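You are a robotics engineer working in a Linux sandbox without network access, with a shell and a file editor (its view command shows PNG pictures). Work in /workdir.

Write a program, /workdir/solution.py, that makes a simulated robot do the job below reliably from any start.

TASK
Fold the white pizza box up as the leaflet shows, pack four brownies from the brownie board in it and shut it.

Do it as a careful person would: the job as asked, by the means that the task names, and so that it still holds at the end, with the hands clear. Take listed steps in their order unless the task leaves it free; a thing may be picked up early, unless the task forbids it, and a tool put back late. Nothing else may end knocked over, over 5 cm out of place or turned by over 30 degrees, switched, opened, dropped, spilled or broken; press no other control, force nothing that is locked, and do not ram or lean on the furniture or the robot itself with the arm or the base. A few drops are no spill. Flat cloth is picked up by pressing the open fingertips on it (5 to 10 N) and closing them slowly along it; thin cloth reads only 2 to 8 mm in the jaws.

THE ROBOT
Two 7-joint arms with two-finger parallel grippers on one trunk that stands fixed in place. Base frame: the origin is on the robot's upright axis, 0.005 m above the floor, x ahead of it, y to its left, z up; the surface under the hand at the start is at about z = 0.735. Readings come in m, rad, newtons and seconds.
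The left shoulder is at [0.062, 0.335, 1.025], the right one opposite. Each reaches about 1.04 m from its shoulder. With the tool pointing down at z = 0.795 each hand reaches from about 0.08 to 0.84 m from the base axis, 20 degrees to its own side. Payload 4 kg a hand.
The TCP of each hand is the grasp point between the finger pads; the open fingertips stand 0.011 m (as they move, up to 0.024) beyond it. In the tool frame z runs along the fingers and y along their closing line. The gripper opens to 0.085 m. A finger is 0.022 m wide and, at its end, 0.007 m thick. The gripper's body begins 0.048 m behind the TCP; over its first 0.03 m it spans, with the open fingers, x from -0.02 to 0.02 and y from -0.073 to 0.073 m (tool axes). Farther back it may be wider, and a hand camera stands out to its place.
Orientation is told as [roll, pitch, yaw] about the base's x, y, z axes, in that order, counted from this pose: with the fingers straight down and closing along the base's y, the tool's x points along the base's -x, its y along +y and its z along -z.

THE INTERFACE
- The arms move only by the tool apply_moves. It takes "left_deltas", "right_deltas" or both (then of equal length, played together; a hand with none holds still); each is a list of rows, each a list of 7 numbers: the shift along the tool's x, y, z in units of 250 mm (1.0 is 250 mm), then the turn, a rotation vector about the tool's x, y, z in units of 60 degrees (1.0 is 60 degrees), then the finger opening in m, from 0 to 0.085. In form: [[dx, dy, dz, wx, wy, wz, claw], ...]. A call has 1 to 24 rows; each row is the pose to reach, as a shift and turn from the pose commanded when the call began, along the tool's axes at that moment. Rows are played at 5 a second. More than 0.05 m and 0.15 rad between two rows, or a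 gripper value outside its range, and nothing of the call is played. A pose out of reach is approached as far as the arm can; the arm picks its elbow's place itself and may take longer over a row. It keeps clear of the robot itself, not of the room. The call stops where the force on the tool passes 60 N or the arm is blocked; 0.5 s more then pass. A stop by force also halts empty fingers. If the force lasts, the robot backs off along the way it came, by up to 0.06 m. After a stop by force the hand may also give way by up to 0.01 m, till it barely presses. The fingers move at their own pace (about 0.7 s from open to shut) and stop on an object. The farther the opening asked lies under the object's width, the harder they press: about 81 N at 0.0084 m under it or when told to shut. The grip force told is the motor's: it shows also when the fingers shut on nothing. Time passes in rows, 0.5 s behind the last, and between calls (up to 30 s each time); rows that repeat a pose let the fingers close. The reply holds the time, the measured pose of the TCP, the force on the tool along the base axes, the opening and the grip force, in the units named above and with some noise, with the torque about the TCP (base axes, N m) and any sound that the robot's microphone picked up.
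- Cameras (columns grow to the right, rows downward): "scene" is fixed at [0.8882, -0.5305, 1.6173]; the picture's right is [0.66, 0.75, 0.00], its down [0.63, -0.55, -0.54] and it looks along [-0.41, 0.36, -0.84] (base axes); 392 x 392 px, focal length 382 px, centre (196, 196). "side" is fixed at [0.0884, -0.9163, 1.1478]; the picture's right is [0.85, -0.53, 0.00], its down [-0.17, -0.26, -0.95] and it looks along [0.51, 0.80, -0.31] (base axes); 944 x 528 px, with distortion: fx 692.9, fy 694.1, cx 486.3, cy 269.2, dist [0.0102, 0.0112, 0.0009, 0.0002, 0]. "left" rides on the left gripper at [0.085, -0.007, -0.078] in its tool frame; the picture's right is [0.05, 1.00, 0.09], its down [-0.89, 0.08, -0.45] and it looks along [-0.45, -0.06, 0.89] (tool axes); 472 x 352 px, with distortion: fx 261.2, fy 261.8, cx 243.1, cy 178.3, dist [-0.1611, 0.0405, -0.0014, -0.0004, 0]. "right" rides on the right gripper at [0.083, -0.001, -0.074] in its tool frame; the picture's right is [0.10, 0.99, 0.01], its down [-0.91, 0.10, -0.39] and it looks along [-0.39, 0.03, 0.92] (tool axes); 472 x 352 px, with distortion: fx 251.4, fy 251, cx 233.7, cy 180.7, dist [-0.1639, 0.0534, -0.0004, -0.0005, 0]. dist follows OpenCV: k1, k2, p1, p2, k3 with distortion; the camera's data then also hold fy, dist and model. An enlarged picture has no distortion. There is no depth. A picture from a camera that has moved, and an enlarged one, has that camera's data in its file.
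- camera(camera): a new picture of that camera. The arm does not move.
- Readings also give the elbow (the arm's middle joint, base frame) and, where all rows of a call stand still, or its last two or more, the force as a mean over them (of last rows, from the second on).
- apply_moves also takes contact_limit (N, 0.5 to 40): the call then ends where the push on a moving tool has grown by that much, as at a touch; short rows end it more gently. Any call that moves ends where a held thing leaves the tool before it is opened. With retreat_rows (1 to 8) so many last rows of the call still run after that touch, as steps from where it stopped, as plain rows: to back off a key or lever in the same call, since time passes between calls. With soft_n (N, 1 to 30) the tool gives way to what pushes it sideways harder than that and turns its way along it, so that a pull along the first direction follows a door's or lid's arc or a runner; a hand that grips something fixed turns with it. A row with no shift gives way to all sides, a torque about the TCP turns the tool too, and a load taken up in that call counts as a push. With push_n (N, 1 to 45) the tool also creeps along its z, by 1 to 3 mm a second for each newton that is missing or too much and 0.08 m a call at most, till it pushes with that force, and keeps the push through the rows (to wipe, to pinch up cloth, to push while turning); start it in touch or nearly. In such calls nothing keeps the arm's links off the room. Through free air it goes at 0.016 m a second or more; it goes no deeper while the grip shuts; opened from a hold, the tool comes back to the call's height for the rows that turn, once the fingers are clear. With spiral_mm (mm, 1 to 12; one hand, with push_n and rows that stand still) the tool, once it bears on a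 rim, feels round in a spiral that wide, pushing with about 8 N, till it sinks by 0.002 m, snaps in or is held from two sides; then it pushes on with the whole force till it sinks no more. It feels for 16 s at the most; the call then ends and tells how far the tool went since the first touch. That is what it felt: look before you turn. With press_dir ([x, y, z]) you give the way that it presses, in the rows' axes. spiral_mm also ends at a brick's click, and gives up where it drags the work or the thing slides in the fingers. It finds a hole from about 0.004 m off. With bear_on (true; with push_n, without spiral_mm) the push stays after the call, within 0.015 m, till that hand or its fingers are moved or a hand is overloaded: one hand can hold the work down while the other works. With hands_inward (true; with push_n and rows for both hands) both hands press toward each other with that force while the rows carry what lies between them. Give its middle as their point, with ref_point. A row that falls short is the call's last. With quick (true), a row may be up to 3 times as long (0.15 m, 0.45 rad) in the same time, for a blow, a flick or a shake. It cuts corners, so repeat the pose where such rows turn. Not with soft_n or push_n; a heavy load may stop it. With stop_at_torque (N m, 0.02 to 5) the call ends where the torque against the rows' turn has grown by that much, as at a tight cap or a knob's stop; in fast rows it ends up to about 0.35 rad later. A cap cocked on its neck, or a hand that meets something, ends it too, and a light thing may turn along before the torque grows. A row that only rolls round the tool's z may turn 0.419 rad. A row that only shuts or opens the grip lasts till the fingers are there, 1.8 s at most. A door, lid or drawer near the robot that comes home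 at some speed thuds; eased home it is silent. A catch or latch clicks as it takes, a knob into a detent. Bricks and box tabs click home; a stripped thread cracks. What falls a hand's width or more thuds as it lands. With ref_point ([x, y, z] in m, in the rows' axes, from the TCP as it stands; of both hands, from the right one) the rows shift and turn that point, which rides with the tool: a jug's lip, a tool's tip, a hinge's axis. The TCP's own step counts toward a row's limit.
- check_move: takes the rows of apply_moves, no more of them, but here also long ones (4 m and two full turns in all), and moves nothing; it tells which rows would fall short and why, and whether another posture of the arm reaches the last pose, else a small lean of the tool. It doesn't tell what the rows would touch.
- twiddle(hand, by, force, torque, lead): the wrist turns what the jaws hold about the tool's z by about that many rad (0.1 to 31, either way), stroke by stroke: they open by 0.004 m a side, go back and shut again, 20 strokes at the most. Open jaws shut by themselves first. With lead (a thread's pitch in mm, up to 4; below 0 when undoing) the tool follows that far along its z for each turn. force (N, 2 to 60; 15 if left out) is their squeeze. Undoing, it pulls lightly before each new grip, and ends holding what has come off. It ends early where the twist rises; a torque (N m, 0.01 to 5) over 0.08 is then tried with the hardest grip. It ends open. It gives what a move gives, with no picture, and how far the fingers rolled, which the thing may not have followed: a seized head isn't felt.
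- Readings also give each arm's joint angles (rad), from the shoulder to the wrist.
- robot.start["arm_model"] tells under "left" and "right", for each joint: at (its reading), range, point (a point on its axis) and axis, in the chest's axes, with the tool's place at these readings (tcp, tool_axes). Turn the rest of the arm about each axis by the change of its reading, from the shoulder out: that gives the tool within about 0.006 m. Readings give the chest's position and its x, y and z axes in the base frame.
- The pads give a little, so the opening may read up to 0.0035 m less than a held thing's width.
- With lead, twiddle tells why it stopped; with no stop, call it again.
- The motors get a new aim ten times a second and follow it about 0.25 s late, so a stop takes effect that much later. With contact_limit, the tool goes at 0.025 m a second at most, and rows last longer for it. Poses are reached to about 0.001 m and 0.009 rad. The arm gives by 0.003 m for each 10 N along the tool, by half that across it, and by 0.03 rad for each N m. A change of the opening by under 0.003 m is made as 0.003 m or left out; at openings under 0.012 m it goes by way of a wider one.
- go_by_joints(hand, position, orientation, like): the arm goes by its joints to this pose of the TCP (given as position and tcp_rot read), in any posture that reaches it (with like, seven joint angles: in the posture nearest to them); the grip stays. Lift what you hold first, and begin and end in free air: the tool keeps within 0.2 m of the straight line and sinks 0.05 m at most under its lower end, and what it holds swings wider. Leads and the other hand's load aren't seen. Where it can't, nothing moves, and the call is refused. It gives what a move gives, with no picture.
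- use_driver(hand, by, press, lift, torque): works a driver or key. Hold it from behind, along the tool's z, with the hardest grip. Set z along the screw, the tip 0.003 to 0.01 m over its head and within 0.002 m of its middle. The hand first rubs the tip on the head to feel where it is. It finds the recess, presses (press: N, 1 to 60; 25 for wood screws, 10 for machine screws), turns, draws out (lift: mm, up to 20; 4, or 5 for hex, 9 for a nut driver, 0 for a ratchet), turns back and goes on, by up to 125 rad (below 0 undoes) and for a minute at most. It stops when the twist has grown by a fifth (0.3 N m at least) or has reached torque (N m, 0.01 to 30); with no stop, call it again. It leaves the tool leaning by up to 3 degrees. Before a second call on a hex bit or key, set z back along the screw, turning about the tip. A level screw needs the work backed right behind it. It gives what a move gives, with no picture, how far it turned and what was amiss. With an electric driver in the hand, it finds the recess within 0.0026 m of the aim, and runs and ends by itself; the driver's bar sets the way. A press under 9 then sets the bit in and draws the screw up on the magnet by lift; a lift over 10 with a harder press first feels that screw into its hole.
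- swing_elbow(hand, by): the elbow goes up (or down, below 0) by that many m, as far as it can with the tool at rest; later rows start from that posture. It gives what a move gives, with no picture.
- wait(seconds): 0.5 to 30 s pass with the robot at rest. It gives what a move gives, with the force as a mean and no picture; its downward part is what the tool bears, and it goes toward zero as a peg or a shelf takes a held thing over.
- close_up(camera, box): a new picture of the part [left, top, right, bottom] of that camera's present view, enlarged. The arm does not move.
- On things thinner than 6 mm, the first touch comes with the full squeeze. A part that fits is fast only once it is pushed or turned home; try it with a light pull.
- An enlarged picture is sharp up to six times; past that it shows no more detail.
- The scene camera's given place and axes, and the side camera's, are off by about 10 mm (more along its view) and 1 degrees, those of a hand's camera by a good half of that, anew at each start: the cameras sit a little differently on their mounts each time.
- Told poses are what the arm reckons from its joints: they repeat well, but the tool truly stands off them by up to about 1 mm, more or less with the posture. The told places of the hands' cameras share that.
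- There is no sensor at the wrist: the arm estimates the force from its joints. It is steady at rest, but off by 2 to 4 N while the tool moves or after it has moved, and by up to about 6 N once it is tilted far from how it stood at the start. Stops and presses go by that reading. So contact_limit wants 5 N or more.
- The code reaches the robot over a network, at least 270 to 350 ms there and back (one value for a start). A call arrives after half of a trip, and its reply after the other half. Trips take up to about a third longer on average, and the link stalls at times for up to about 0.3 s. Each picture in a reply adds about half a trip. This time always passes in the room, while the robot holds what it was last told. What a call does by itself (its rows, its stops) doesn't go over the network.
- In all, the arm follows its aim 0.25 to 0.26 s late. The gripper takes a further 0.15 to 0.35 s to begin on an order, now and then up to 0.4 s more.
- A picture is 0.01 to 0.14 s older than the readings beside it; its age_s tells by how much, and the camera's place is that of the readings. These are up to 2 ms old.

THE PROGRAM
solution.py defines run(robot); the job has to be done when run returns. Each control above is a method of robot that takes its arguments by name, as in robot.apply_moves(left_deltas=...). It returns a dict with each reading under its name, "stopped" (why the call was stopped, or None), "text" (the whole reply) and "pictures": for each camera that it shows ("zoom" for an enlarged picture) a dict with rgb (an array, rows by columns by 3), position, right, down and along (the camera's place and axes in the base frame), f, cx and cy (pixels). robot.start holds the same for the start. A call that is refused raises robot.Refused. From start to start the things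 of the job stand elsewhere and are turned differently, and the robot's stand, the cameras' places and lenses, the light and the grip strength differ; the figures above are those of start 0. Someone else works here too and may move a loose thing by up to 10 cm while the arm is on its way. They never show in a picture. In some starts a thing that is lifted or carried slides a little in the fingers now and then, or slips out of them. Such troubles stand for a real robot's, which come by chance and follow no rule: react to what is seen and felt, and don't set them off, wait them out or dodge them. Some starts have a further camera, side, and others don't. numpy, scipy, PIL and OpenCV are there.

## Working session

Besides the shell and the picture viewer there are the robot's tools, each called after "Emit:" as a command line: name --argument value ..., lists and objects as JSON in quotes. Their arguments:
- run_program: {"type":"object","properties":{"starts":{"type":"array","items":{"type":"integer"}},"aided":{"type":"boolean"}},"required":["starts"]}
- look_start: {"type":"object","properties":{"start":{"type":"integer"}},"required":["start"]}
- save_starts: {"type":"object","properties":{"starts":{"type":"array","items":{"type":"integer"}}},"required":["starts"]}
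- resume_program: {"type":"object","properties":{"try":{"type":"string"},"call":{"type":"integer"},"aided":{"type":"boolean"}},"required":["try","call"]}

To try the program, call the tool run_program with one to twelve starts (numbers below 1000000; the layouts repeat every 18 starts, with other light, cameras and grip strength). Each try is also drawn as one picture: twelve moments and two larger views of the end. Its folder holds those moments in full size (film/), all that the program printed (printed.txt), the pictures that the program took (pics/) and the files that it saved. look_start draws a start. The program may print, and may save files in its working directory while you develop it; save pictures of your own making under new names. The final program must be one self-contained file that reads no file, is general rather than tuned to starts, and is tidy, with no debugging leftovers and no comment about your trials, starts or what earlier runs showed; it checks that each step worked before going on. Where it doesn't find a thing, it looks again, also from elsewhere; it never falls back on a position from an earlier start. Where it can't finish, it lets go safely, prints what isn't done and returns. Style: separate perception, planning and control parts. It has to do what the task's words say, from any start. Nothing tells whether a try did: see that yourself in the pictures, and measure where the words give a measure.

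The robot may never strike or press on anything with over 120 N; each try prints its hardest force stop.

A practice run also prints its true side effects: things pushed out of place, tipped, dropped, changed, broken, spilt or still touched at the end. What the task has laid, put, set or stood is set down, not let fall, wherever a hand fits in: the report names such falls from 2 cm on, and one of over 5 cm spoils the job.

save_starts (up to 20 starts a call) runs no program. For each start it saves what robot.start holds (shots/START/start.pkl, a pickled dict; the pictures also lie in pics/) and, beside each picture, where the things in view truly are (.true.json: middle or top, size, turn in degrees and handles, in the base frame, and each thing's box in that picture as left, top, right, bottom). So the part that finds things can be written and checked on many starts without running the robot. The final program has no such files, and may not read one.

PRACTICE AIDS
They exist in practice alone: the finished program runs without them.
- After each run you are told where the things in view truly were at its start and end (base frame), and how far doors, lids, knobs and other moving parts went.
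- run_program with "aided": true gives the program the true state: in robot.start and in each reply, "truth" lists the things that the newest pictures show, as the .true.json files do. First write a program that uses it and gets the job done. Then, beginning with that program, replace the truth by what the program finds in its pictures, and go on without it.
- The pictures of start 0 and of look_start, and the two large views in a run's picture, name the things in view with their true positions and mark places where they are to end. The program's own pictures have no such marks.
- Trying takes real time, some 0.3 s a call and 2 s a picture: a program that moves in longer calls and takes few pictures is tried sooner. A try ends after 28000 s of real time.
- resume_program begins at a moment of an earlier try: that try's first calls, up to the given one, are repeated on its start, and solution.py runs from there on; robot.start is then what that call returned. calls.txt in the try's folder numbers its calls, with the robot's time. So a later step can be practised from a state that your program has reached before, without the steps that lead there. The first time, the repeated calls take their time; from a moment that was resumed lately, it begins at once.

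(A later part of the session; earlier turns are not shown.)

```bash
cd /workdir && cat dev/src/1_perception.py
```

```text
# ----------------------------------------------------------------------- perception

Edges = namedtuple("Edges", "points normals")


def edges(*parts, pitch=5.0):
    """Points along lines given as (corners, height, sides), with normals that point off the card."""
    points, normals = [], []
    for corners, height, sides in parts:
        for a, b in zip(np.array(corners[:-1], float), np.array(corners[1:], float)):
            length = np.linalg.norm(b - a)
            way = (b - a) / length
            for along, side in itertools.product(np.arange(3, length - 2.5, pitch), sides):
                x, y = a + along * way
                points.append((side * x, y, height))
                normals.append((side * way[1], -way[0], 0))
    return Edges(np.array(points), np.array(normals))


FLAT_PARTS = {"front": (FRONT_CUT, CARD, BOTH), "lid": (LID_CUT, CARD, BOTH),
              -1: (SIDE_CUT, CARD, [-1]), 1: (SIDE_CUT, CARD, [1])}
FLAT_BLANK = edges(*FLAT_PARTS.values())
TRAY_PARTS = {"front rim": ([(0, -78.6), (80, -78.6)], RIM, BOTH), "side rims": ([(86, -68), (86, 68)], RIM, BOTH),
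              "foot": ([(0, -77.5), (87.5, -77.5), (87.5, 68)], 0, BOTH)}
FRONT_RIM = edges(TRAY_PARTS["front rim"])
BACK_RIM = edges(([(80, 79), (0, 79)], RIM, BOTH))


def sample(image, pixels):
    """Values of a one-channel image between its pixels."""
    return ndimage.map_coordinates(image, [pixels[..., 1], pixels[..., 0]], order=1, mode="nearest")


class View:
    """A picture with its camera. `mount` corrects the camera's told place: a shift and a turn."""

    def __init__(self, name, picture, mount, hands):
        self.name, self.mount = name, mount
        self.rgb = np.asarray(picture["rgb"], np.float32)
        self.origin = np.array(picture["position"]) * 1000
        self.axes = np.column_stack([picture[key] for key in ("right", "down", "along")])
        self.focal = np.array([picture["f"], picture.get("fy", picture["f"])])
        self.centre = np.array([picture["cx"], picture["cy"]]) - 0.5
        self.dist = np.array(picture.get("dist", np.zeros(5)), float)
        smooth = cv2.GaussianBlur(self.rgb, (0, 0), 0.7)
        self.blue = smooth[..., 2]
        self.grey = smooth.mean(axis=2)
        self.warmth = np.log((smooth[..., 0] + 6) / (self.blue + 6))
        self.clear = self.unhidden(hands)

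    @property
    def eye(self):
        return self.origin + self.axes @ self.mount[:3]

    def camera_axes(self, mount):
        return self.axes @ Rotation.from_rotvec(np.radians(mount[3:])).as_matrix()

    def project(self, points, mount=None):
        """Pixels of points in the base frame; far off the picture for those it can't show."""
        mount = self.mount if mount is None else mount
        seen = (points - self.origin - self.axes @ mount[:3]) @ self.camera_axes(mount)
        depth = np.maximum(seen[..., 2], 1.0)
        x, y = seen[..., 0] / depth, seen[..., 1] / depth
        k1, k2, p1, p2, k3 = self.dist
        r2 = np.minimum(x * x + y * y, 2.4)
        radial = 1 + r2 * (k1 + r2 * (k2 + r2 * k3))
        skew = 2 * np.clip(p1 * y + p2 * x, -0.01, 0.01)
        bent = np.stack([x * (radial + skew) + p2 * r2, y * (radial + skew) + p1 * r2], axis=-1)
        return bent * self.focal + self.centre

    def rays(self, pixels):
        """Unit vectors in the base frame through these pixels."""
        bent = (np.asarray(pixels, float).reshape(-1, 1, 2) - self.centre) / self.focal
        flat = cv2.undistortPoints(bent, np.eye(3), self.dist).reshape(-1, 2)
        rays = np.column_stack([flat, np.ones(len(flat))]) @ self.camera_axes(self.mount).T
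        return rays / np.linalg.norm(rays, axis=1, keepdims=True)

    def on_level(self, pixels, height):
        rays = self.rays(pixels)
        return self.eye + rays * ((height - self.eye[2]) / np.minimum(rays[:, 2:], -0.05))

    def unhidden(self, hands, step=4):
        """Mask of the pixels that no hand covers."""
        rows, columns = self.grey.shape
        grid = np.stack(np.meshgrid(np.arange(step / 2, columns, step), np.arange(step / 2, rows, step)), axis=-1)
        rays = self.rays(grid)
        clear = np.ones(len(rays), bool)
        for hand, pose in hands.items():
            middles, radii = pose.spheres(body=hand != self.name)
            offsets = middles - self.eye
            along = rays @ offsets.T
            clear &= ~((along > 0) & ((offsets ** 2).sum(axis=1) - along ** 2 < radii ** 2)).any(axis=1)
        coarse = clear.reshape(grid.shape[:2]).astype(np.float32)
        return cv2.resize(coarse, (columns, rows), interpolation=cv2.INTER_NEAREST)

    def shows(self, pixels):
        rows, columns = self.grey.shape
        within = (pixels >= 1).all(axis=-1) & (pixels < (columns - 2, rows - 2)).all(axis=-1)
        return within & (sample(self.clear, pixels) > 0.5)


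class Chart:
    """A level grid of cells, on which pictures are laid out as seen from straight above."""

    def __init__(self, low, high, height, cell):
        self.low, self.height, self.cell = np.array(low[:2], float), height, cell
        x, y = np.meshgrid(np.arange(low[0], high[0], cell), np.arange(low[1], high[1], cell))
        self.points = np.stack([x, y, np.full(x.shape, float(height))], axis=-1)

    def cells(self, points):
        return (points[..., :2] - self.low) / self.cell

    def read(self, view, image):
        """The image's values on the chart, and where the view shows it."""
        pixels = view.project(self.points)
        return sample(image, pixels), view.shows(pixels)

    def paleness(self, view):
        """From -1 on wood to 1 on things as colourless as the card; 0 where nothing is seen."""
        warmth, shown = self.read(view, view.warmth)
        if shown.sum() < 100:
            return np.zeros(shown.shape, np.float32)
        pale, wood = np.percentile(warmth[shown], (8, 85))
        step = np.clip((wood - pale) / 2, 0.08, 0.25)
        return (np.clip((pale + step - warmth) / (0.5 * step), -1, 1) * shown).astype(np.float32)


def search_shape(views, shape, low, high, table, yaws, cell=4.0, gap=7.0):
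    """Rough place of card with these edges, its origin within low..high, and how well it matches."""
    reach = int(np.ceil((np.linalg.norm(shape.points[:, :2], axis=1).max() + gap) / cell)) + 1
    levels = []
    for level in np.unique(shape.points[:, 2]):
        chart = Chart(np.array(low) - reach * cell, np.array(high) + reach * cell, table + level, cell)
        pale = np.clip(sum(chart.paleness(view) for view in views), -1, 1)
        levels.append((shape.points[:, 2] == level, cv2.GaussianBlur(pale, (0, 0), 0.8)))
    best = (-np.inf, None)
    for yaw in yaws:
        score = 0
        for chosen, pale in levels:
            stencil = np.zeros((2 * reach + 1, 2 * reach + 1), np.float32)
            for side in (1, -1):
                spots = (shape.points[chosen] - side * gap * shape.normals[chosen]) @ turn("z", yaw).T
                column, row = (np.round(spots[:, :2] / cell).astype(int) + reach).T
                np.add.at(stencil, (row, column), side / (2 * len(shape.points)))
            score = score + cv2.matchTemplate(pale, stencil, cv2.TM_CCORR)
        row, column = np.unravel_index(score.argmax(), score.shape)
        if score[row, column] > best[0]:
            best = (score[row, column], Frame((low[0] + column * cell, low[1] + row * cell, table), yaw))
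    return best[1], best[0]


Sighting = namedtuple("Sighting", "view points pixels normals scale lengthwise found")


def sight_edges(view, shape, place, leeway):
    """Where the picture shows the card ending, within `leeway` of each expected edge point."""
    pixels = view.project(place.at(shape.points))
    tangents = view.project(place.at(shape.points + np.cross(UP, shape.normals))) - pixels
    normals = tangents[:, ::-1] * (1, -1) / (np.linalg.norm(tangents, axis=1, keepdims=True) + 1e-9)
    scale = ((view.project(place.at(shape.points + shape.normals)) - pixels) * normals).sum(axis=1)
    normals, scale = normals * np.sign(scale)[:, None], np.abs(scale)
    span = np.clip(leeway * scale, 2, 30)
    ends = (span + 3)[:, None] * normals
    heights, outside = shape.points[:, 2], ((place.local(view.eye) - shape.points) * shape.normals).sum(axis=1)
    against_table = (heights == CARD) | ((heights > CARD) == (outside < 10))
    usable = against_table & view.shows(pixels - ends) & view.shows(pixels + ends) & (scale > 0.15)
    points, pixels, normals, scale, span = (v[usable] for v in (shape.points, pixels, normals, scale, span))

    steps = np.arange(-36, 36.1, 0.5)
    lines = pixels[:, None] + steps[None, :, None] * normals[:, None]
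    beside = normals[:, None, ::-1] * (1, -1)
    blue, warmth = (np.mean([sample(image, lines + k * beside) for k in (-1.5, 0, 1.5)], axis=0)
                    for image in (view.blue, view.warmth))
    drop = np.roll(blue, 1, axis=1) - np.roll(blue, -1, axis=1)
    warming = np.roll(warmth, -7, axis=1) - np.roll(warmth, 5, axis=1)
    merit = drop * np.clip(warming / 0.15, 0, 1) * (np.abs(steps) <= span[:, None])
    merit *= (drop >= np.roll(drop, 1, axis=1)) & (drop > np.roll(drop, -1, axis=1))
    line, best = np.arange(len(points)), merit.argmax(axis=1)
    before, peak, after = (drop[line, best + k] for k in (-1, 0, 1))
    offset = steps[best] + 0.25 * (after - before) / np.maximum(2 * peak - before - after, 1e-6)
    found = merit[line, best] > 0.04 * blue[line, best]
    return Sighting(view, points[found], (pixels + offset[:, None] * normals)[found], normals[found],
                    scale[found], np.abs(shape.normals[usable, 0]) > 0.7, found)


def misfit(sighting, place, mount=None):
    """Distances in pixels between the sighted edges and those of card at this place."""
    expected = sighting.view.project(place.at(sighting.points), mount)
    return ((sighting.pixels - expected) * sighting.normals).sum(axis=1)


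MOUNT_DOUBT = np.array([6, 6, 9, 0.7, 0.7, 0.7])


def fit_shape(views, shape, place, leeways=(8, 4, 2.5), table_doubt=0.01, calibrate=False):
    """Exact place of card with these edges, and the share of them, lengthwise and across, that agree.

    The table's height may give by about `table_doubt`. With `calibrate`, the cameras'
    mounts are fitted too and are corrected in place.
    """
    mounts = {view.name: view.mount for view in views} if calibrate else {}
    table = place.origin[2]

    def unpack(values):
        return Frame(values[:3], values[3]), dict(zip(mounts, values[4:].reshape(-1, 6)))

    def errors(values):
        frame, tried = unpack(values)
        off = np.concatenate([misfit(s, frame, tried.get(s.view.name)) for s in sightings])
        off = np.sign(off) * slack * np.sqrt(np.log1p((off / slack) ** 2))
        return np.concatenate([off, [(values[2] - table) / table_doubt], (values[:4] - start[:4]) / 30]
                              + [mount / MOUNT_DOUBT for mount in tried.values()])

    for leeway in leeways:
        sightings = [sight_edges(view, shape, place, leeway) for view in views]
        slack = leeway / 4
        start = np.concatenate([place.origin, [place.yaw], *mounts.values()])
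        place, fitted = unpack(least_squares(errors, start, x_scale="jac", max_nfev=25).x)
        for name, mount in fitted.items():
            mounts[name][:] = mount
    sought = np.concatenate([s.lengthwise for s in sightings])
    agreeing = np.concatenate([s.lengthwise[s.found][np.abs(misfit(s, place)) < np.maximum(1.2, 2 * s.scale)]
                               for s in sightings])
    return place, min((agreeing == way).sum() / max((sought == way).sum(), 15) for way in (False, True))


def share_seen(views, shape, place, leeway):
    """The share of the edges in sight that lie where they are expected."""
    found = np.concatenate([sight_edges(view, shape, place, leeway).found for view in views])
    return found.sum() / max(len(found), 10)


def edge_contrast(view, frame, ends):
    """How clearly the view shows a cut edge between these ends, on card that faces the frame's x."""
    contrasts = []
    for face in (-CARD / 2, CARD / 2):
        pixels = view.project(np.linspace(*frame.sub(face, 0).at(ends), 15))
        across = (pixels[-1] - pixels[0])[::-1] * (1, -1)
        across *= 1.2 / np.linalg.norm(across)
        step = np.log((sample(view.blue, pixels + across) + 10) / (sample(view.blue, pixels - across) + 10))
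        contrasts.append(abs(np.median(step * view.shows(pixels))))
    return max(contrasts)


def side_angle(views, box, side):
    """The angle at which a side wall's cut edge shows best."""
    def clarity(angle):
        ends = [(side * (SIDE_X + SIDE * cosd(angle)), y, 1.5 + SIDE * sind(angle)) for y in (-65, 65)]
        return sum(np.sqrt(edge_contrast(view, box, ends)) for view in views)

    return max(range(0, 130, 2), key=clarity)


def cut_clarity(view, starts, ends, inside):
    """How clearly card ends, turning darker and browner, on lines between these points. It lies toward `inside`."""
    pixels = view.project(np.linspace(starts, ends, 11))
    across = (pixels[-1] - pixels[0])[..., ::-1] * (1, -1)
    across *= ((view.project(inside) - pixels[5]) * across).sum(axis=-1, keepdims=True)
    across *= 1.6 / (np.linalg.norm(across, axis=-1, keepdims=True) + 1e-9)
    whiteness = np.log(view.blue + 10) - 2 * view.warmth
    step = (sample(whiteness, pixels + across) - sample(whiteness, pixels - across)) * view.shows(pixels)
    return np.sqrt(np.clip(np.median(step, axis=0), 0.1, None))


def front_angles(views, box):
    """The angles of the front wall and of its inner wall at which their cut edges show best."""
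    wall, bend = np.mgrid[0:57:1.5, 0:112:1.5].reshape(2, -1)

    def spot(y, along, share=1.0):
        x, z = on_inner_wall(wall, bend, along, -1.5)
        return front_frame(box).at(np.column_stack([share * x, np.full(len(x), y), share * z]))

    lines = [(spot(-28, INNER_WALL), spot(28, INNER_WALL), spot(0, 35))]
    for side in BOTH:
        lines += [(spot(33 * side, INNER_WALL + 3), spot(61 * side, INNER_WALL + 3), spot(47 * side, 35)),
                  (spot(81 * side, 44), spot(84 * side, 12), spot(70 * side, 28)),
                  (spot(85 * side, 0), spot(85 * side, 0, 0.3), spot(70 * side, 0, 0.6))]
    best = sum(cut_clarity(view, *line) for view in views for line in lines).argmax()
    return wall[best], bend[best]


def ear_contrast(views, box, side, end):
    """How clearly an ear's cut edge shows anywhere about square to its standing side wall."""
    walls = [box.sub(side * SIDE_X, end * EAR_Y, 1.5, axes=turn("y", side * lean)) for lean in range(-1, 15, 3)]
    return max(edge_contrast(view, wall.sub(0, 0, yaw=side * end * angle), [(0, end * 14, 41), (0, end * 33, 41)])
               for view, wall, angle in itertools.product(views, walls, range(63, 112, 3)))
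```

```bash
cd /workdir && cat dev/src/1b_things.py
```

```text
Block = namedtuple("Block", "place size")


def dark_spots(view, low, high, height):
    """Middles of brownie-sized dark patches on this level, the clearest first."""
    chart = Chart(np.array(low[:2]) - 45, np.array(high[:2]) + 45, height, 2.0)
    red, shown = chart.read(view, view.rgb[..., 0])
    red = cv2.blur(red, (3, 3))
    core = ndimage.maximum_filter(cv2.blur(np.where(shown, red, np.float32(255)), (9, 9)), 7)
    ring = [np.roll(red * shown, (round(22 * sind(a)), round(22 * cosd(a))), (0, 1)) for a in range(0, 360, 20)]
    contrast = cv2.GaussianBlur(np.log((np.percentile(ring, 40, axis=0) + 5) / (core + 5)), (0, 0), 2)
    peaks = (contrast == ndimage.maximum_filter(contrast, 31)) & (contrast > 0.3)
    return chart.points[peaks][np.argsort(-contrast[peaks])]


def fit_block(views, foot, height, sizes, play):
    """The square block whose edges show best, standing within `play` of `foot`."""
    cell = sizes[0] / 90
    steps = np.arange(-sizes[1] / 2 - play, sizes[1] / 2 + play, cell)
    band = np.linspace(-0.4, 0.4, 15) * sizes[0]

    def edge_strength(frame):
        strength = 0
        for view, level in itertools.product(views, (0, height)):
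            pixels = view.project(frame.at(np.concatenate(np.meshgrid(steps, band, level), axis=-1)))
            colours = np.array([sample(view.rgb[..., k], pixels) for k in range(3)])
            slopes = ndimage.gaussian_filter1d(colours - 0.6 * colours[2], 1.3, order=1) * view.shows(pixels)
            in_sight = (level > 0) | (np.sign(steps) * (frame.local(view.eye)[0] - steps) > 0)
            strength = strength + np.linalg.norm(np.median(slopes, axis=1), axis=0) * in_sight
        return np.sqrt(strength)

    def best_at(frame):
        strengths = np.array([edge_strength(frame), edge_strength(frame.sub(0, 0, yaw=90))])
        pairs = [strengths[:, :-span] + strengths[:, span:] for span in range(90, int(sizes[1] / cell))]
        pair = max(pairs, key=lambda both: both.max(axis=1).sum())
        size = (len(steps) - pair.shape[1]) * cell
        return pair.max(axis=1).sum(), Block(frame.sub(*(steps[pair.argmax(axis=1)] + size / 2)), size)

    block = Block(Frame(foot), 0)
    for turns in (range(0, 90, 3), range(-4, 5)):
        block = max((best_at(block.place.sub(0, 0, yaw=by)) for by in turns), key=lambda found: found[0])[1]
    return block


def beyond_block(block, points):
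    """Level distances of the points from a block, below zero within it."""
    beyond = np.abs(block.place.local(points)[..., :2]) - block.size / 2
    return np.linalg.norm(np.maximum(beyond, 0), axis=-1) + np.minimum(beyond.max(axis=-1), 0)


def within(outline, points):
    """Which of the points, in the outline's own frame, lie inside it."""
    low = outline[:, :2].min(axis=0) - 2
    columns, rows = (outline[:, :2].max(axis=0) - low + 3).astype(int)
    mask = cv2.fillPoly(np.zeros((rows, columns), np.float32), [np.round(outline[:, :2] - low).astype(np.int32)], 1)
    return sample(mask, points[..., :2] - low) > 0.5


def table_edge(points, votes, headings):
    """The line that cuts off the most cells that aren't wood, as a frame with x pointing onto the table."""
    best = (np.inf, None)
    for angle in headings:
        depths = Frame(yaw=angle).local(points)[:, 0]
        order = np.argsort(depths)
        cut_off = np.cumsum(votes[order])
        if cut_off.min() < best[0]:
            best = (cut_off.min(), Frame(points[order[cut_off.argmin()]], angle))
    return best[1]


class Table:
    """A map of the table top: where it ends, and how far it is to the things that stand on it."""

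    def __init__(self, views, blank):
        self.chart = chart = Chart((100, -700), (1100, 800), blank.origin[2], 5.0)
        card = within(BLANK_OUTLINE, blank.local(chart.points))
        near_card = ndimage.binary_dilation(card, iterations=3)
        around = ndimage.binary_dilation(near_card, iterations=12) & ~near_card
        wood, pale = np.zeros(card.shape), np.zeros(card.shape)
        for hand in HANDS:
            warmth, shown = map(np.array, zip(*(chart.read(view, view.warmth) for view in views if view.name == hand)))
            if (shown & card).sum() > 100:
                warm = warmth > (np.median(warmth[shown & card]) + np.median(warmth[shown & around])) / 2
                wood += (shown & warm).sum(axis=0)
                pale += (shown & ~warm & ~near_card).sum(axis=0)
        votes = np.sign(wood - pale)
        near, left = chart.points[..., 0] < 520, chart.points[..., 1] > 450
        front = table_edge(chart.points[near], votes[near], range(-20, 21))
        self.edges = [front, table_edge(chart.points[left], votes[left], [front.yaw - 90])]
        far = (chart.points[..., 0] > 650) & (chart.points[..., 1] < 150) & ~near_card
        covered = ((pale > 0) | far) & (wood == 0) & (self.from_edge(chart.points) > 30)
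        parts, _ = ndimage.label(ndimage.binary_opening(covered, np.ones((3, 3))))
        stand = (parts > 0) & (np.bincount(parts.ravel())[parts] * chart.cell ** 2 > 12000)
        stand[:, -1] = True
        self.to_stand = chart.cell * ndimage.distance_transform_edt(~stand)
        self.board = None

    def from_edge(self, points):
        return np.min([edge.local(points)[..., 0] for edge in self.edges], axis=0)

    def clearance(self, points):
        """Distances to the leaflet's stand, the board with its brownies and what juts over the table's left end."""
        height = points[..., 2] - self.chart.height
        stand = np.hypot(sample(self.to_stand, self.chart.cells(points)), np.maximum(height - STAND_HEIGHT, 0))
        board = np.maximum(beyond_block(self.board, points), height - BOARD_HEIGHT - BROWNIE_HEIGHT)
        return np.min([stand, board, self.edges[1].local(points)[..., 0] - np.clip(height, 0, 80)], axis=0)


def find_board(views, table):
    """The board, looked for under the dark spots of the view that shows most of them."""
    top = table.chart.height + BOARD_HEIGHT + BROWNIE_HEIGHT
    spots = [dark_spots(view, (200, -650), (800, 600), top) for view in views]
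    spots = max((found[table.from_edge(found) > 25][:4] for found in spots), key=len)
    if len(spots) < 3:
        raise Failure("the brownies aren't found")
    return fit_block(views, (*spots.mean(axis=0)[:2], table.chart.height), BOARD_HEIGHT, BOARD_SIZES, 45)


def ground_under(point, table, box):
    """The point on the box's floor, the board or the table that lies under this one."""
    if within(TRAY_OUTLINE, box.local([point]))[0]:
        height = CARD
    else:
        height = BOARD_HEIGHT if beyond_block(table.board, point) < 0 else 0
    return np.array([point[0], point[1], table.chart.height + height])


def top_patch(view, image, place, half=12):
    """The image's values where a brownie at this place has its top."""
    steps = np.linspace(-half, half, 9)
    return sample(image, view.project(place.at([(x, y, BROWNIE_HEIGHT) for x in steps for y in steps])))


def darkness(view, place):
    """How dark a brownie's top at this place is against the whole picture."""
    red = view.rgb[..., 0]
    return 1 - np.percentile(top_patch(view, red, place), 40) / np.median(red[view.clear > 0])


def wood_share(view, place):
    """How much wood shows where a brownie at this place would hide it."""
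    return np.mean(top_patch(view, view.warmth, place, 17) > np.percentile(view.warmth, 10) + 0.45)


def redness(view, place, box):
    """How much redder a brownie's top at this place is than the box's floor."""
    tint = cv2.GaussianBlur(np.log((view.rgb[..., 0] + 6) / (view.rgb[..., 1] + 6)), (0, 0), 2)
    return np.median(top_patch(view, tint, place)) - np.percentile(top_patch(view, tint, box, 66), 15)


def over_tray(box, place):
    return (np.abs(box.local(place.origin)[:2]) < (SIDE_X, END_Y)).all()


def find_brownies(view, table, box):
    """The brownies that one picture shows from nearly above. Shadows are lighter or, in the box, less red."""
    top = table.chart.height + BOARD_HEIGHT / 2 + BROWNIE_HEIGHT
    spots = dark_spots(view, view.eye - 230, view.eye + 230, top)
    blocks = [fit_block([view], ground_under(spot, table, box), BROWNIE_HEIGHT, BROWNIE_SIZES, 14)
              for spot in spots[table.from_edge(spots) > 25]]
    return [block for block in blocks if darkness(view, block.place) > 0.27
            and (not over_tray(box, block.place) or redness(view, block.place, box) > 0.06)]
```

```bash
cd /workdir && cat dev/src/4_job.py
```

```text
# -------------------------------------------------------------------------- the job

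HOLDING_FORCE = 36.0
SEARCH_AREA = ((250, -300), (800, 500))


class Job:
    def __init__(self, robot):
        self.arms = Arms(robot)
        self.box = self.table = None
        self.views = []
        self.marks = dict(FLAT_PARTS)
        self.headroom = {"left": 110, "right": 110}
        self.survey_shifts = itertools.cycle([(0, 0, 0), (-30, -90, 30), (30, 60, 30)])
        self.brownie_sizes = []

    # Looking

    def survey(self):
        """Finds the blank, corrects the cameras' mounts by it and maps the table."""
        arms, views, shift = self.arms, [], next(self.survey_shifts)
        for hand in HANDS:
            arms.mounts[hand][:] = 0
            arms.unwind(hand, survey_poses(hand, shift)[1])
        for left, right in zip(*(survey_poses(hand, shift) for hand in HANDS)):
            arms.travel(left=left, right=right)
            views += [arms.look(hand) for hand in HANDS]
        rough, _ = search_shape(views, FLAT_BLANK, *SEARCH_AREA, 740, range(-180, 180, 3))
        self.box, agreement = fit_shape(views, FLAT_BLANK, rough, (20, 12, 6, 3), 10, True)
        if agreement < 0.4:
            raise Failure("the flat box isn't found")
        for hand in HANDS:
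            for height, swing, lean in ((170, 80, 0), (260, 0, 25), (170, -80, 0)):
                arms.travel(**{hand: hover_pose(hand, self.box.at((0, 40, 0)), height, swing, lean),
                               OTHER[hand]: rest_pose(OTHER[hand])})
                views.append(arms.look(hand))
        self.box, agreement = fit_shape(views, FLAT_BLANK, self.box, (12, 6, 3), 10, True)
        if agreement < 0.75:
            raise Failure("the pictures of the flat box don't agree")
        self.feel_table()
        table = Table(views, self.box)
        table.board = find_board(views[2:6], table)
        self.table = table
        self.locate()

    def feel_table(self):
        pose = self.box.hand(0, 0, CARD, -60 - self.box.yaw)
        self.approach(left=pose, right=rest_pose("right"))
        self.arms.press("left", pose, 14)
        self.box = self.box.sub(0, 0, self.box.local(self.arms.pose("left").tips)[2] - CARD + PAD_GIVE)

    def locate(self):
        """Finds the box anew by the edges that are still where the blank has them, or by its rim."""
        shape = edges(*self.marks.values())
        most_turn, middle = (180, 70) if "lid" in self.marks else (42, 45)
        for height in (230, 280, 250, 230):
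            self.approach(**lookout_poses(self.box.at((0, middle, 0)), height))
            self.views = [self.arms.look(hand) for hand in HANDS]
            place, self.agreement = fit_shape(self.views, shape, self.box, (12, 6, 3))
            if self.agreement > 0.55:
                self.box = place
                return
            x, y, z = self.box.origin
            rough, _ = search_shape(self.views, shape, (x - 150, y - 150), (x + 150, y + 150), z,
                                    self.box.yaw + np.arange(-most_turn, most_turn + 1, 3))
            place, agreement = fit_shape(self.views, shape, rough, (12, 6, 3))
            if agreement > 0.4:
                self.box = place
        raise Failure("the box isn't found again")

    def box_in_place(self):
        self.glance = share_seen([self.arms.look(hand) for hand in HANDS], edges(*self.marks.values()), self.box, 4)
        return self.glance > 0.3

    # Common moves

    def clear(self, *hands):
        for hand in hands:
            self.arms.rise(hand, self.box.origin[2] + self.headroom[hand])

    def approach(self, **goals):
        """Brings hands over these poses, high enough to pass over the box."""
        self.clear(*goals)
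        heights = {hand: self.box.local(goal.tips)[2] for hand, goal in goals.items()}
        self.arms.travel(**{hand: goal.shifted(UP * max(self.headroom[hand] - heights[hand], 0))
                            for hand, goal in goals.items()})

    def get_ready(self, work):
        holding = pressing_pose(self.box, *best_stance(self.table, self.box, work))
        self.approach(**{work.hand: work.parts[0](self.box)[0].poses[0], OTHER[work.hand]: holding})
        return holding

    def begin(self, work):
        """One hand holds the box down, the other is ready over its first pose."""
        holding = self.get_ready(work)
        if not self.box_in_place():
            self.locate()
            holding = self.get_ready(work)
        self.arms.press(OTHER[work.hand], holding, HOLDING_FORCE)

    def do(self, work, pinches=()):
        """Does a work and looks at the box. The parts numbered in `pinches` have to end with card in the fingers."""
        self.begin(work)
        for number, part in enumerate(work.parts):
            self.arms.play(work.hand, part(self.box))
            if number in pinches:
                self.expect_width(work.hand, CARD)
        self.clear(work.hand)
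        self.locate()

    def pinches(self, hand, width):
        return -1.7 < self.arms.pose(hand).opening - width < 2.5

    def expect_width(self, hand, width):
        if not self.pinches(hand, width):
            raise Failure("the card isn't between the fingers as it should be")

    def slide(self, grips, outline, goal):
        grip, places = sliding_way(self.table, grips, outline, self.box, goal)
        hand = grip.hand
        self.approach(**{hand: grip.pose(self.box, 26), OTHER[hand]: rest_pose(OTHER[hand])})
        self.arms.move(**{hand: [grip.pose(self.box, 26)]})
        self.arms.move(**{hand: [grip.pose(self.box)] * 4})
        self.expect_width(hand, grip.thickness)
        self.arms.move(20, **{hand: [grip.pose(place, height=19) for place in places] + [grip.pose(goal)]})
        self.arms.move(**{hand: [grip.pose(goal, 26)] * 4})
        self.box = goal
        self.locate()
        if apart(self.box, goal) > 25:
            raise Failure("the box hasn't come along")

    def let_go(self):
        """Opens the fingers a little and lifts both hands off the work, the one that holds it down last."""
        for hand in sorted(HANDS, key=lambda hand: self.arms.force(hand)[2]):
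            pose = self.arms.pose(hand)
            self.arms.move(**{hand: [pose.opened(min(pose.opening + 14, 85) if pose.opening > 1 else 0)] * 3})
            if self.box is not None:
                self.clear(hand)

    def attempt(self, step, *details, tries=4):
        """Does a step, and does it again from a fresh look if it fails."""
        for _ in range(tries - 1):
            try:
                return step(*details)
            except Failure as failure:
                print("Trying again: %s." % failure)
                self.let_go()
                if self.table is not None:
                    self.locate()
        return step(*details)

    # The leaflet's steps

    def find_things(self):
        self.attempt(self.survey)

    def raise_side(self, sides):
        """Raises the handiest of these side walls, and leaves only that one in the list."""
        side, work = best_side(self.table, self.box, sides)
        sides[:] = [side]
        self.marks.pop(side, None)
        self.do(work)
        if side_angle(self.views, self.box, side) < 65:
            raise Failure("a side wall doesn't stand")
        return side

    def raise_sides(self):
        first = self.attempt(self.raise_side, list(BOTH))
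        works = [side_work(-first, near_hand(-first), 90), ears_work(-1), ears_work(1), FRONT_WORK]
        goal = best_place(self.table, works, BLANK_OUTLINE, range(-115, -70, 10))
        self.attempt(self.slide, side_grips(first), BLANK_OUTLINE, goal)
        self.attempt(self.raise_side, [-first])

    def fold_ears_of(self, side):
        self.do(ears_work(side))
        self.note = [round(float(ear_contrast(self.views, self.box, side, end)), 2) for end in BOTH]
        if min(ear_contrast(self.views, self.box, side, end) for end in BOTH) < 0.18:
            raise Failure("an ear isn't folded in")

    def fold_ears(self):
        for side in BOTH:
            self.attempt(self.fold_ears_of, side)

    def see_front(self):
        self.approach(right=front_frame(self.box).hand(85, 0, 110, -90))
        self.note = front_angles(self.views + [self.arms.look("right")], self.box)
        return self.note

    def lift_front(self):
        self.do(FRONT_WORK._replace(parts=[front_lift_strokes]))
        wall, bend = self.see_front()
        if on_inner_wall(wall, bend, INNER_WALL)[1] < 28 or bend < wall - 20:
            raise Failure("the front's creases aren't broken")

    def roll_front(self):
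        rolling = partial(front_roll_strokes, start=self.see_front())
        self.begin(FRONT_WORK._replace(parts=[rolling]))
        self.arms.play("right", rolling(self.box))
        for _ in range(3):
            if self.arms.pose("right").opening > 3 * CARD + 2:
                self.arms.play("right", front_rock_strokes(self.box, self.box.local(self.arms.pose("right").tips)[2]))
        self.expect_width("right", 3 * CARD)
        self.arms.play("right", front_slot_strokes(self.box))

    def front_stands(self):
        self.note = share_seen(self.views, FRONT_RIM, self.box, 5)
        return self.note > 0.75

    def lock_front(self):
        if self.front_stands():
            self.begin(FRONT_WORK._replace(parts=[front_click_strokes]))
        else:
            self.arms.heard = ""
            self.roll_front()
        for stroke in front_click_strokes(self.box):
            if self.arms.heard.count("click") < 2:
                self.arms.play("right", [stroke])
        self.clear("right")
        self.locate()
        self.front_stands()
        if "click" not in self.arms.heard:
            raise Failure("the tabs haven't clicked in")

    def fold_front(self):
        del self.marks["front"]
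        self.attempt(self.lift_front)
        self.attempt(self.lock_front)
        self.marks.update(TRAY_PARTS)

    def raise_lid(self):
        works = [LID_WORK, wing_work(-1), wing_work(1), FLAP_WORK, PACKING_WORK, SHUTTING_WORK]
        goal = best_place(self.table, works, TRAY_OUTLINE, range(-40, 25, 10))
        self.attempt(self.slide, TRAY_GRIPS, TRAY_OUTLINE, goal)
        del self.marks["lid"]
        self.headroom["left"] = 225
        self.attempt(self.do, LID_WORK, [0])

    def fold_lid_flaps(self):
        for side in BOTH:
            self.attempt(self.do, wing_work(side), [0])
        self.attempt(self.do, FLAP_WORK, [0])

    # The brownies

    def sort_brownies(self):
        """The free berths, the brownies that lie in the others, and those that lie astray in the box."""
        self.locate()
        free, packed, astray = list(BERTHS), [], []
        for brownie in find_brownies(self.views[1], self.table, self.box):
            spot = self.box.local(brownie.place.origin)[:2]
            berths = [berth for berth in free if np.abs(spot - berth).max() < 12]
            if berths:
                free.remove(berths[0])
                packed.append(brownie)
            elif over_tray(self.box, brownie.place):
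                astray.append(brownie)
        return free, packed, astray

    def seek_brownies(self):
        """The brownies outside the box, looked for over the board and then round it."""
        board = self.table.board.place.origin
        between = (board + self.box.origin) / 2
        for spot in (board, between, between + (100, 0, 0), board - (0, 120, 0)):
            self.approach(right=Frame(spot, -15).hand(0, -55, 190, 90, 85, 12, -90), left=rest_pose("left"))
            found = [brownie for brownie in find_brownies(self.arms.look("right"), self.table, self.box)
                     if not over_tray(self.box, brownie.place)]
            if found:
                self.brownie_sizes += [brownie.size for brownie in found]
                return found
        raise Failure("no brownie is found")

    def close_in(self, brownie):
        """Hovers right over a brownie and gives its place as seen from there."""
        hover = brownie_pose(brownie.place, BROWNIE_HEIGHT + 12, 85)
        self.approach(right=hover, left=rest_pose("left"))
        self.arms.move(20, right=[hover])
        view = self.arms.look("right")
        seen = fit_block([view], brownie.place.origin, BROWNIE_HEIGHT, BROWNIE_SIZES, 14)
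        place = Frame(seen.place.origin, brownie.place.yaw + wrap(seen.place.yaw - brownie.place.yaw, 90))
        self.note = (brownie, Block(place, seen.size), darkness(view, place), wood_share(view, place))
        if wood_share(view, place) > 0.2 or apart(place, brownie.place, 25) > 10:
            raise Failure("the brownie isn't where it was")
        self.brownie_sizes.append(seen.size)
        return place

    def take(self, place, size):
        """Closes the fingers in small steps till they hold the soft brownie, and gives their opening."""
        self.arms.move(right=[brownie_pose(place, BROWNIE_HEIGHT + 8, size + 15)] * 3)
        self.arms.move(12, right=[brownie_pose(place, 0, size + 15)])
        for squeeze in (-8.6, -2.4, 0.8, 4.0, 7.2, 10.4):
            self.arms.move(right=[brownie_pose(place, 0, size - squeeze)] * 2)
            if squeeze > 3 and self.arms.grip("right") > (2.5 if squeeze > 6 else 4.0):
                self.arms.wait(0.5)
                if self.arms.grip("right") > 2.2:
                    break
        return size - squeeze

    def expect_held(self, place, height):
        self.note = darkness(self.arms.look("right"), place.sub(0, 0, height))
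        if self.note < 0.2:
            raise Failure("the brownie isn't in the fingers")

    def pack_one(self, brownie, berth):
        place = self.close_in(brownie)
        size = np.median(self.brownie_sizes) + 2.5
        opening = self.take(place, size)
        height = self.box.origin[2] + CARD + 60 - place.origin[2]
        self.arms.move(10, right=[brownie_pose(place, height, opening)])
        self.expect_held(place, height)
        strokes = laying_strokes(self.box, berth, opening)
        self.arms.move(25, right=free_way("right", self.arms.commanded["right"], strokes[0].poses[0]))
        self.expect_held(self.box.sub(*berth, CARD), 60)
        self.arms.play("right", strokes)
        self.arms.move(right=[self.arms.commanded["right"].opened(size + 6)] * 3)
        self.clear("right")

    def pack(self):
        for _ in range(10):
            free, packed, astray = self.sort_brownies()
            if not free:
                return
            try:
                self.pack_one(best_grasp(self.table, astray or self.seek_brownies(), packed), free[0])
            except Failure as failure:
                print("Trying again: %s." % failure)
                self.let_go()
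        raise Failure("not all four brownies are in the box")

    # The lid

    def is_shut(self):
        """An open lid hides the back rim from in front, and one that is ajar the front rim from behind."""
        self.note = [share_seen(self.views, BACK_RIM, self.box, 5)]
        if self.note[0] < 0.6:
            return False
        self.arms.travel(left=self.box.hand(0, 70, 150, 90, 85, 15, 90), right=rest_pose("right"))
        self.note.append(share_seen([self.arms.look("left")], FRONT_RIM, self.box, 5))
        return self.note[1] > 0.6

    def lay_lid(self):
        turns = shutting_turns(self.box)
        self.approach(**{hand: stroke.poses[0] for hand, stroke in turns[:2]})
        for hand, stroke in turns:
            self.arms.play(hand, [stroke])
        self.arms.move(left=[self.box.hand(0, 110, 35, 0)])
        self.locate()
        if not self.is_shut():
            raise Failure("the lid isn't shut")

    def shut(self):
        self.attempt(self.lay_lid, tries=2)
        self.approach(**{hand: rest_pose(hand) for hand in HANDS})


def run(robot):
    job = Job(robot)
    steps = [("finding the box and the brownies", job.find_things), ("raising the side walls", job.raise_sides),
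             ("folding the ears in", job.fold_ears), ("locking the front wall", job.fold_front),
             ("raising the lid", job.raise_lid), ("folding the lid's flaps", job.fold_lid_flaps),
             ("packing the brownies", job.pack), ("shutting the box", job.shut)]
    try:
        while steps:
            steps[0][1]()
            del steps[0]
        print("The box is folded, packed and shut.")
    except (Failure, robot.Refused) as failure:
        print("Stopped: %s. Not done: %s." % (failure, ", ".join(name for name, _ in steps)))
        with contextlib.suppress(Failure, robot.Refused):
            job.let_go()
```

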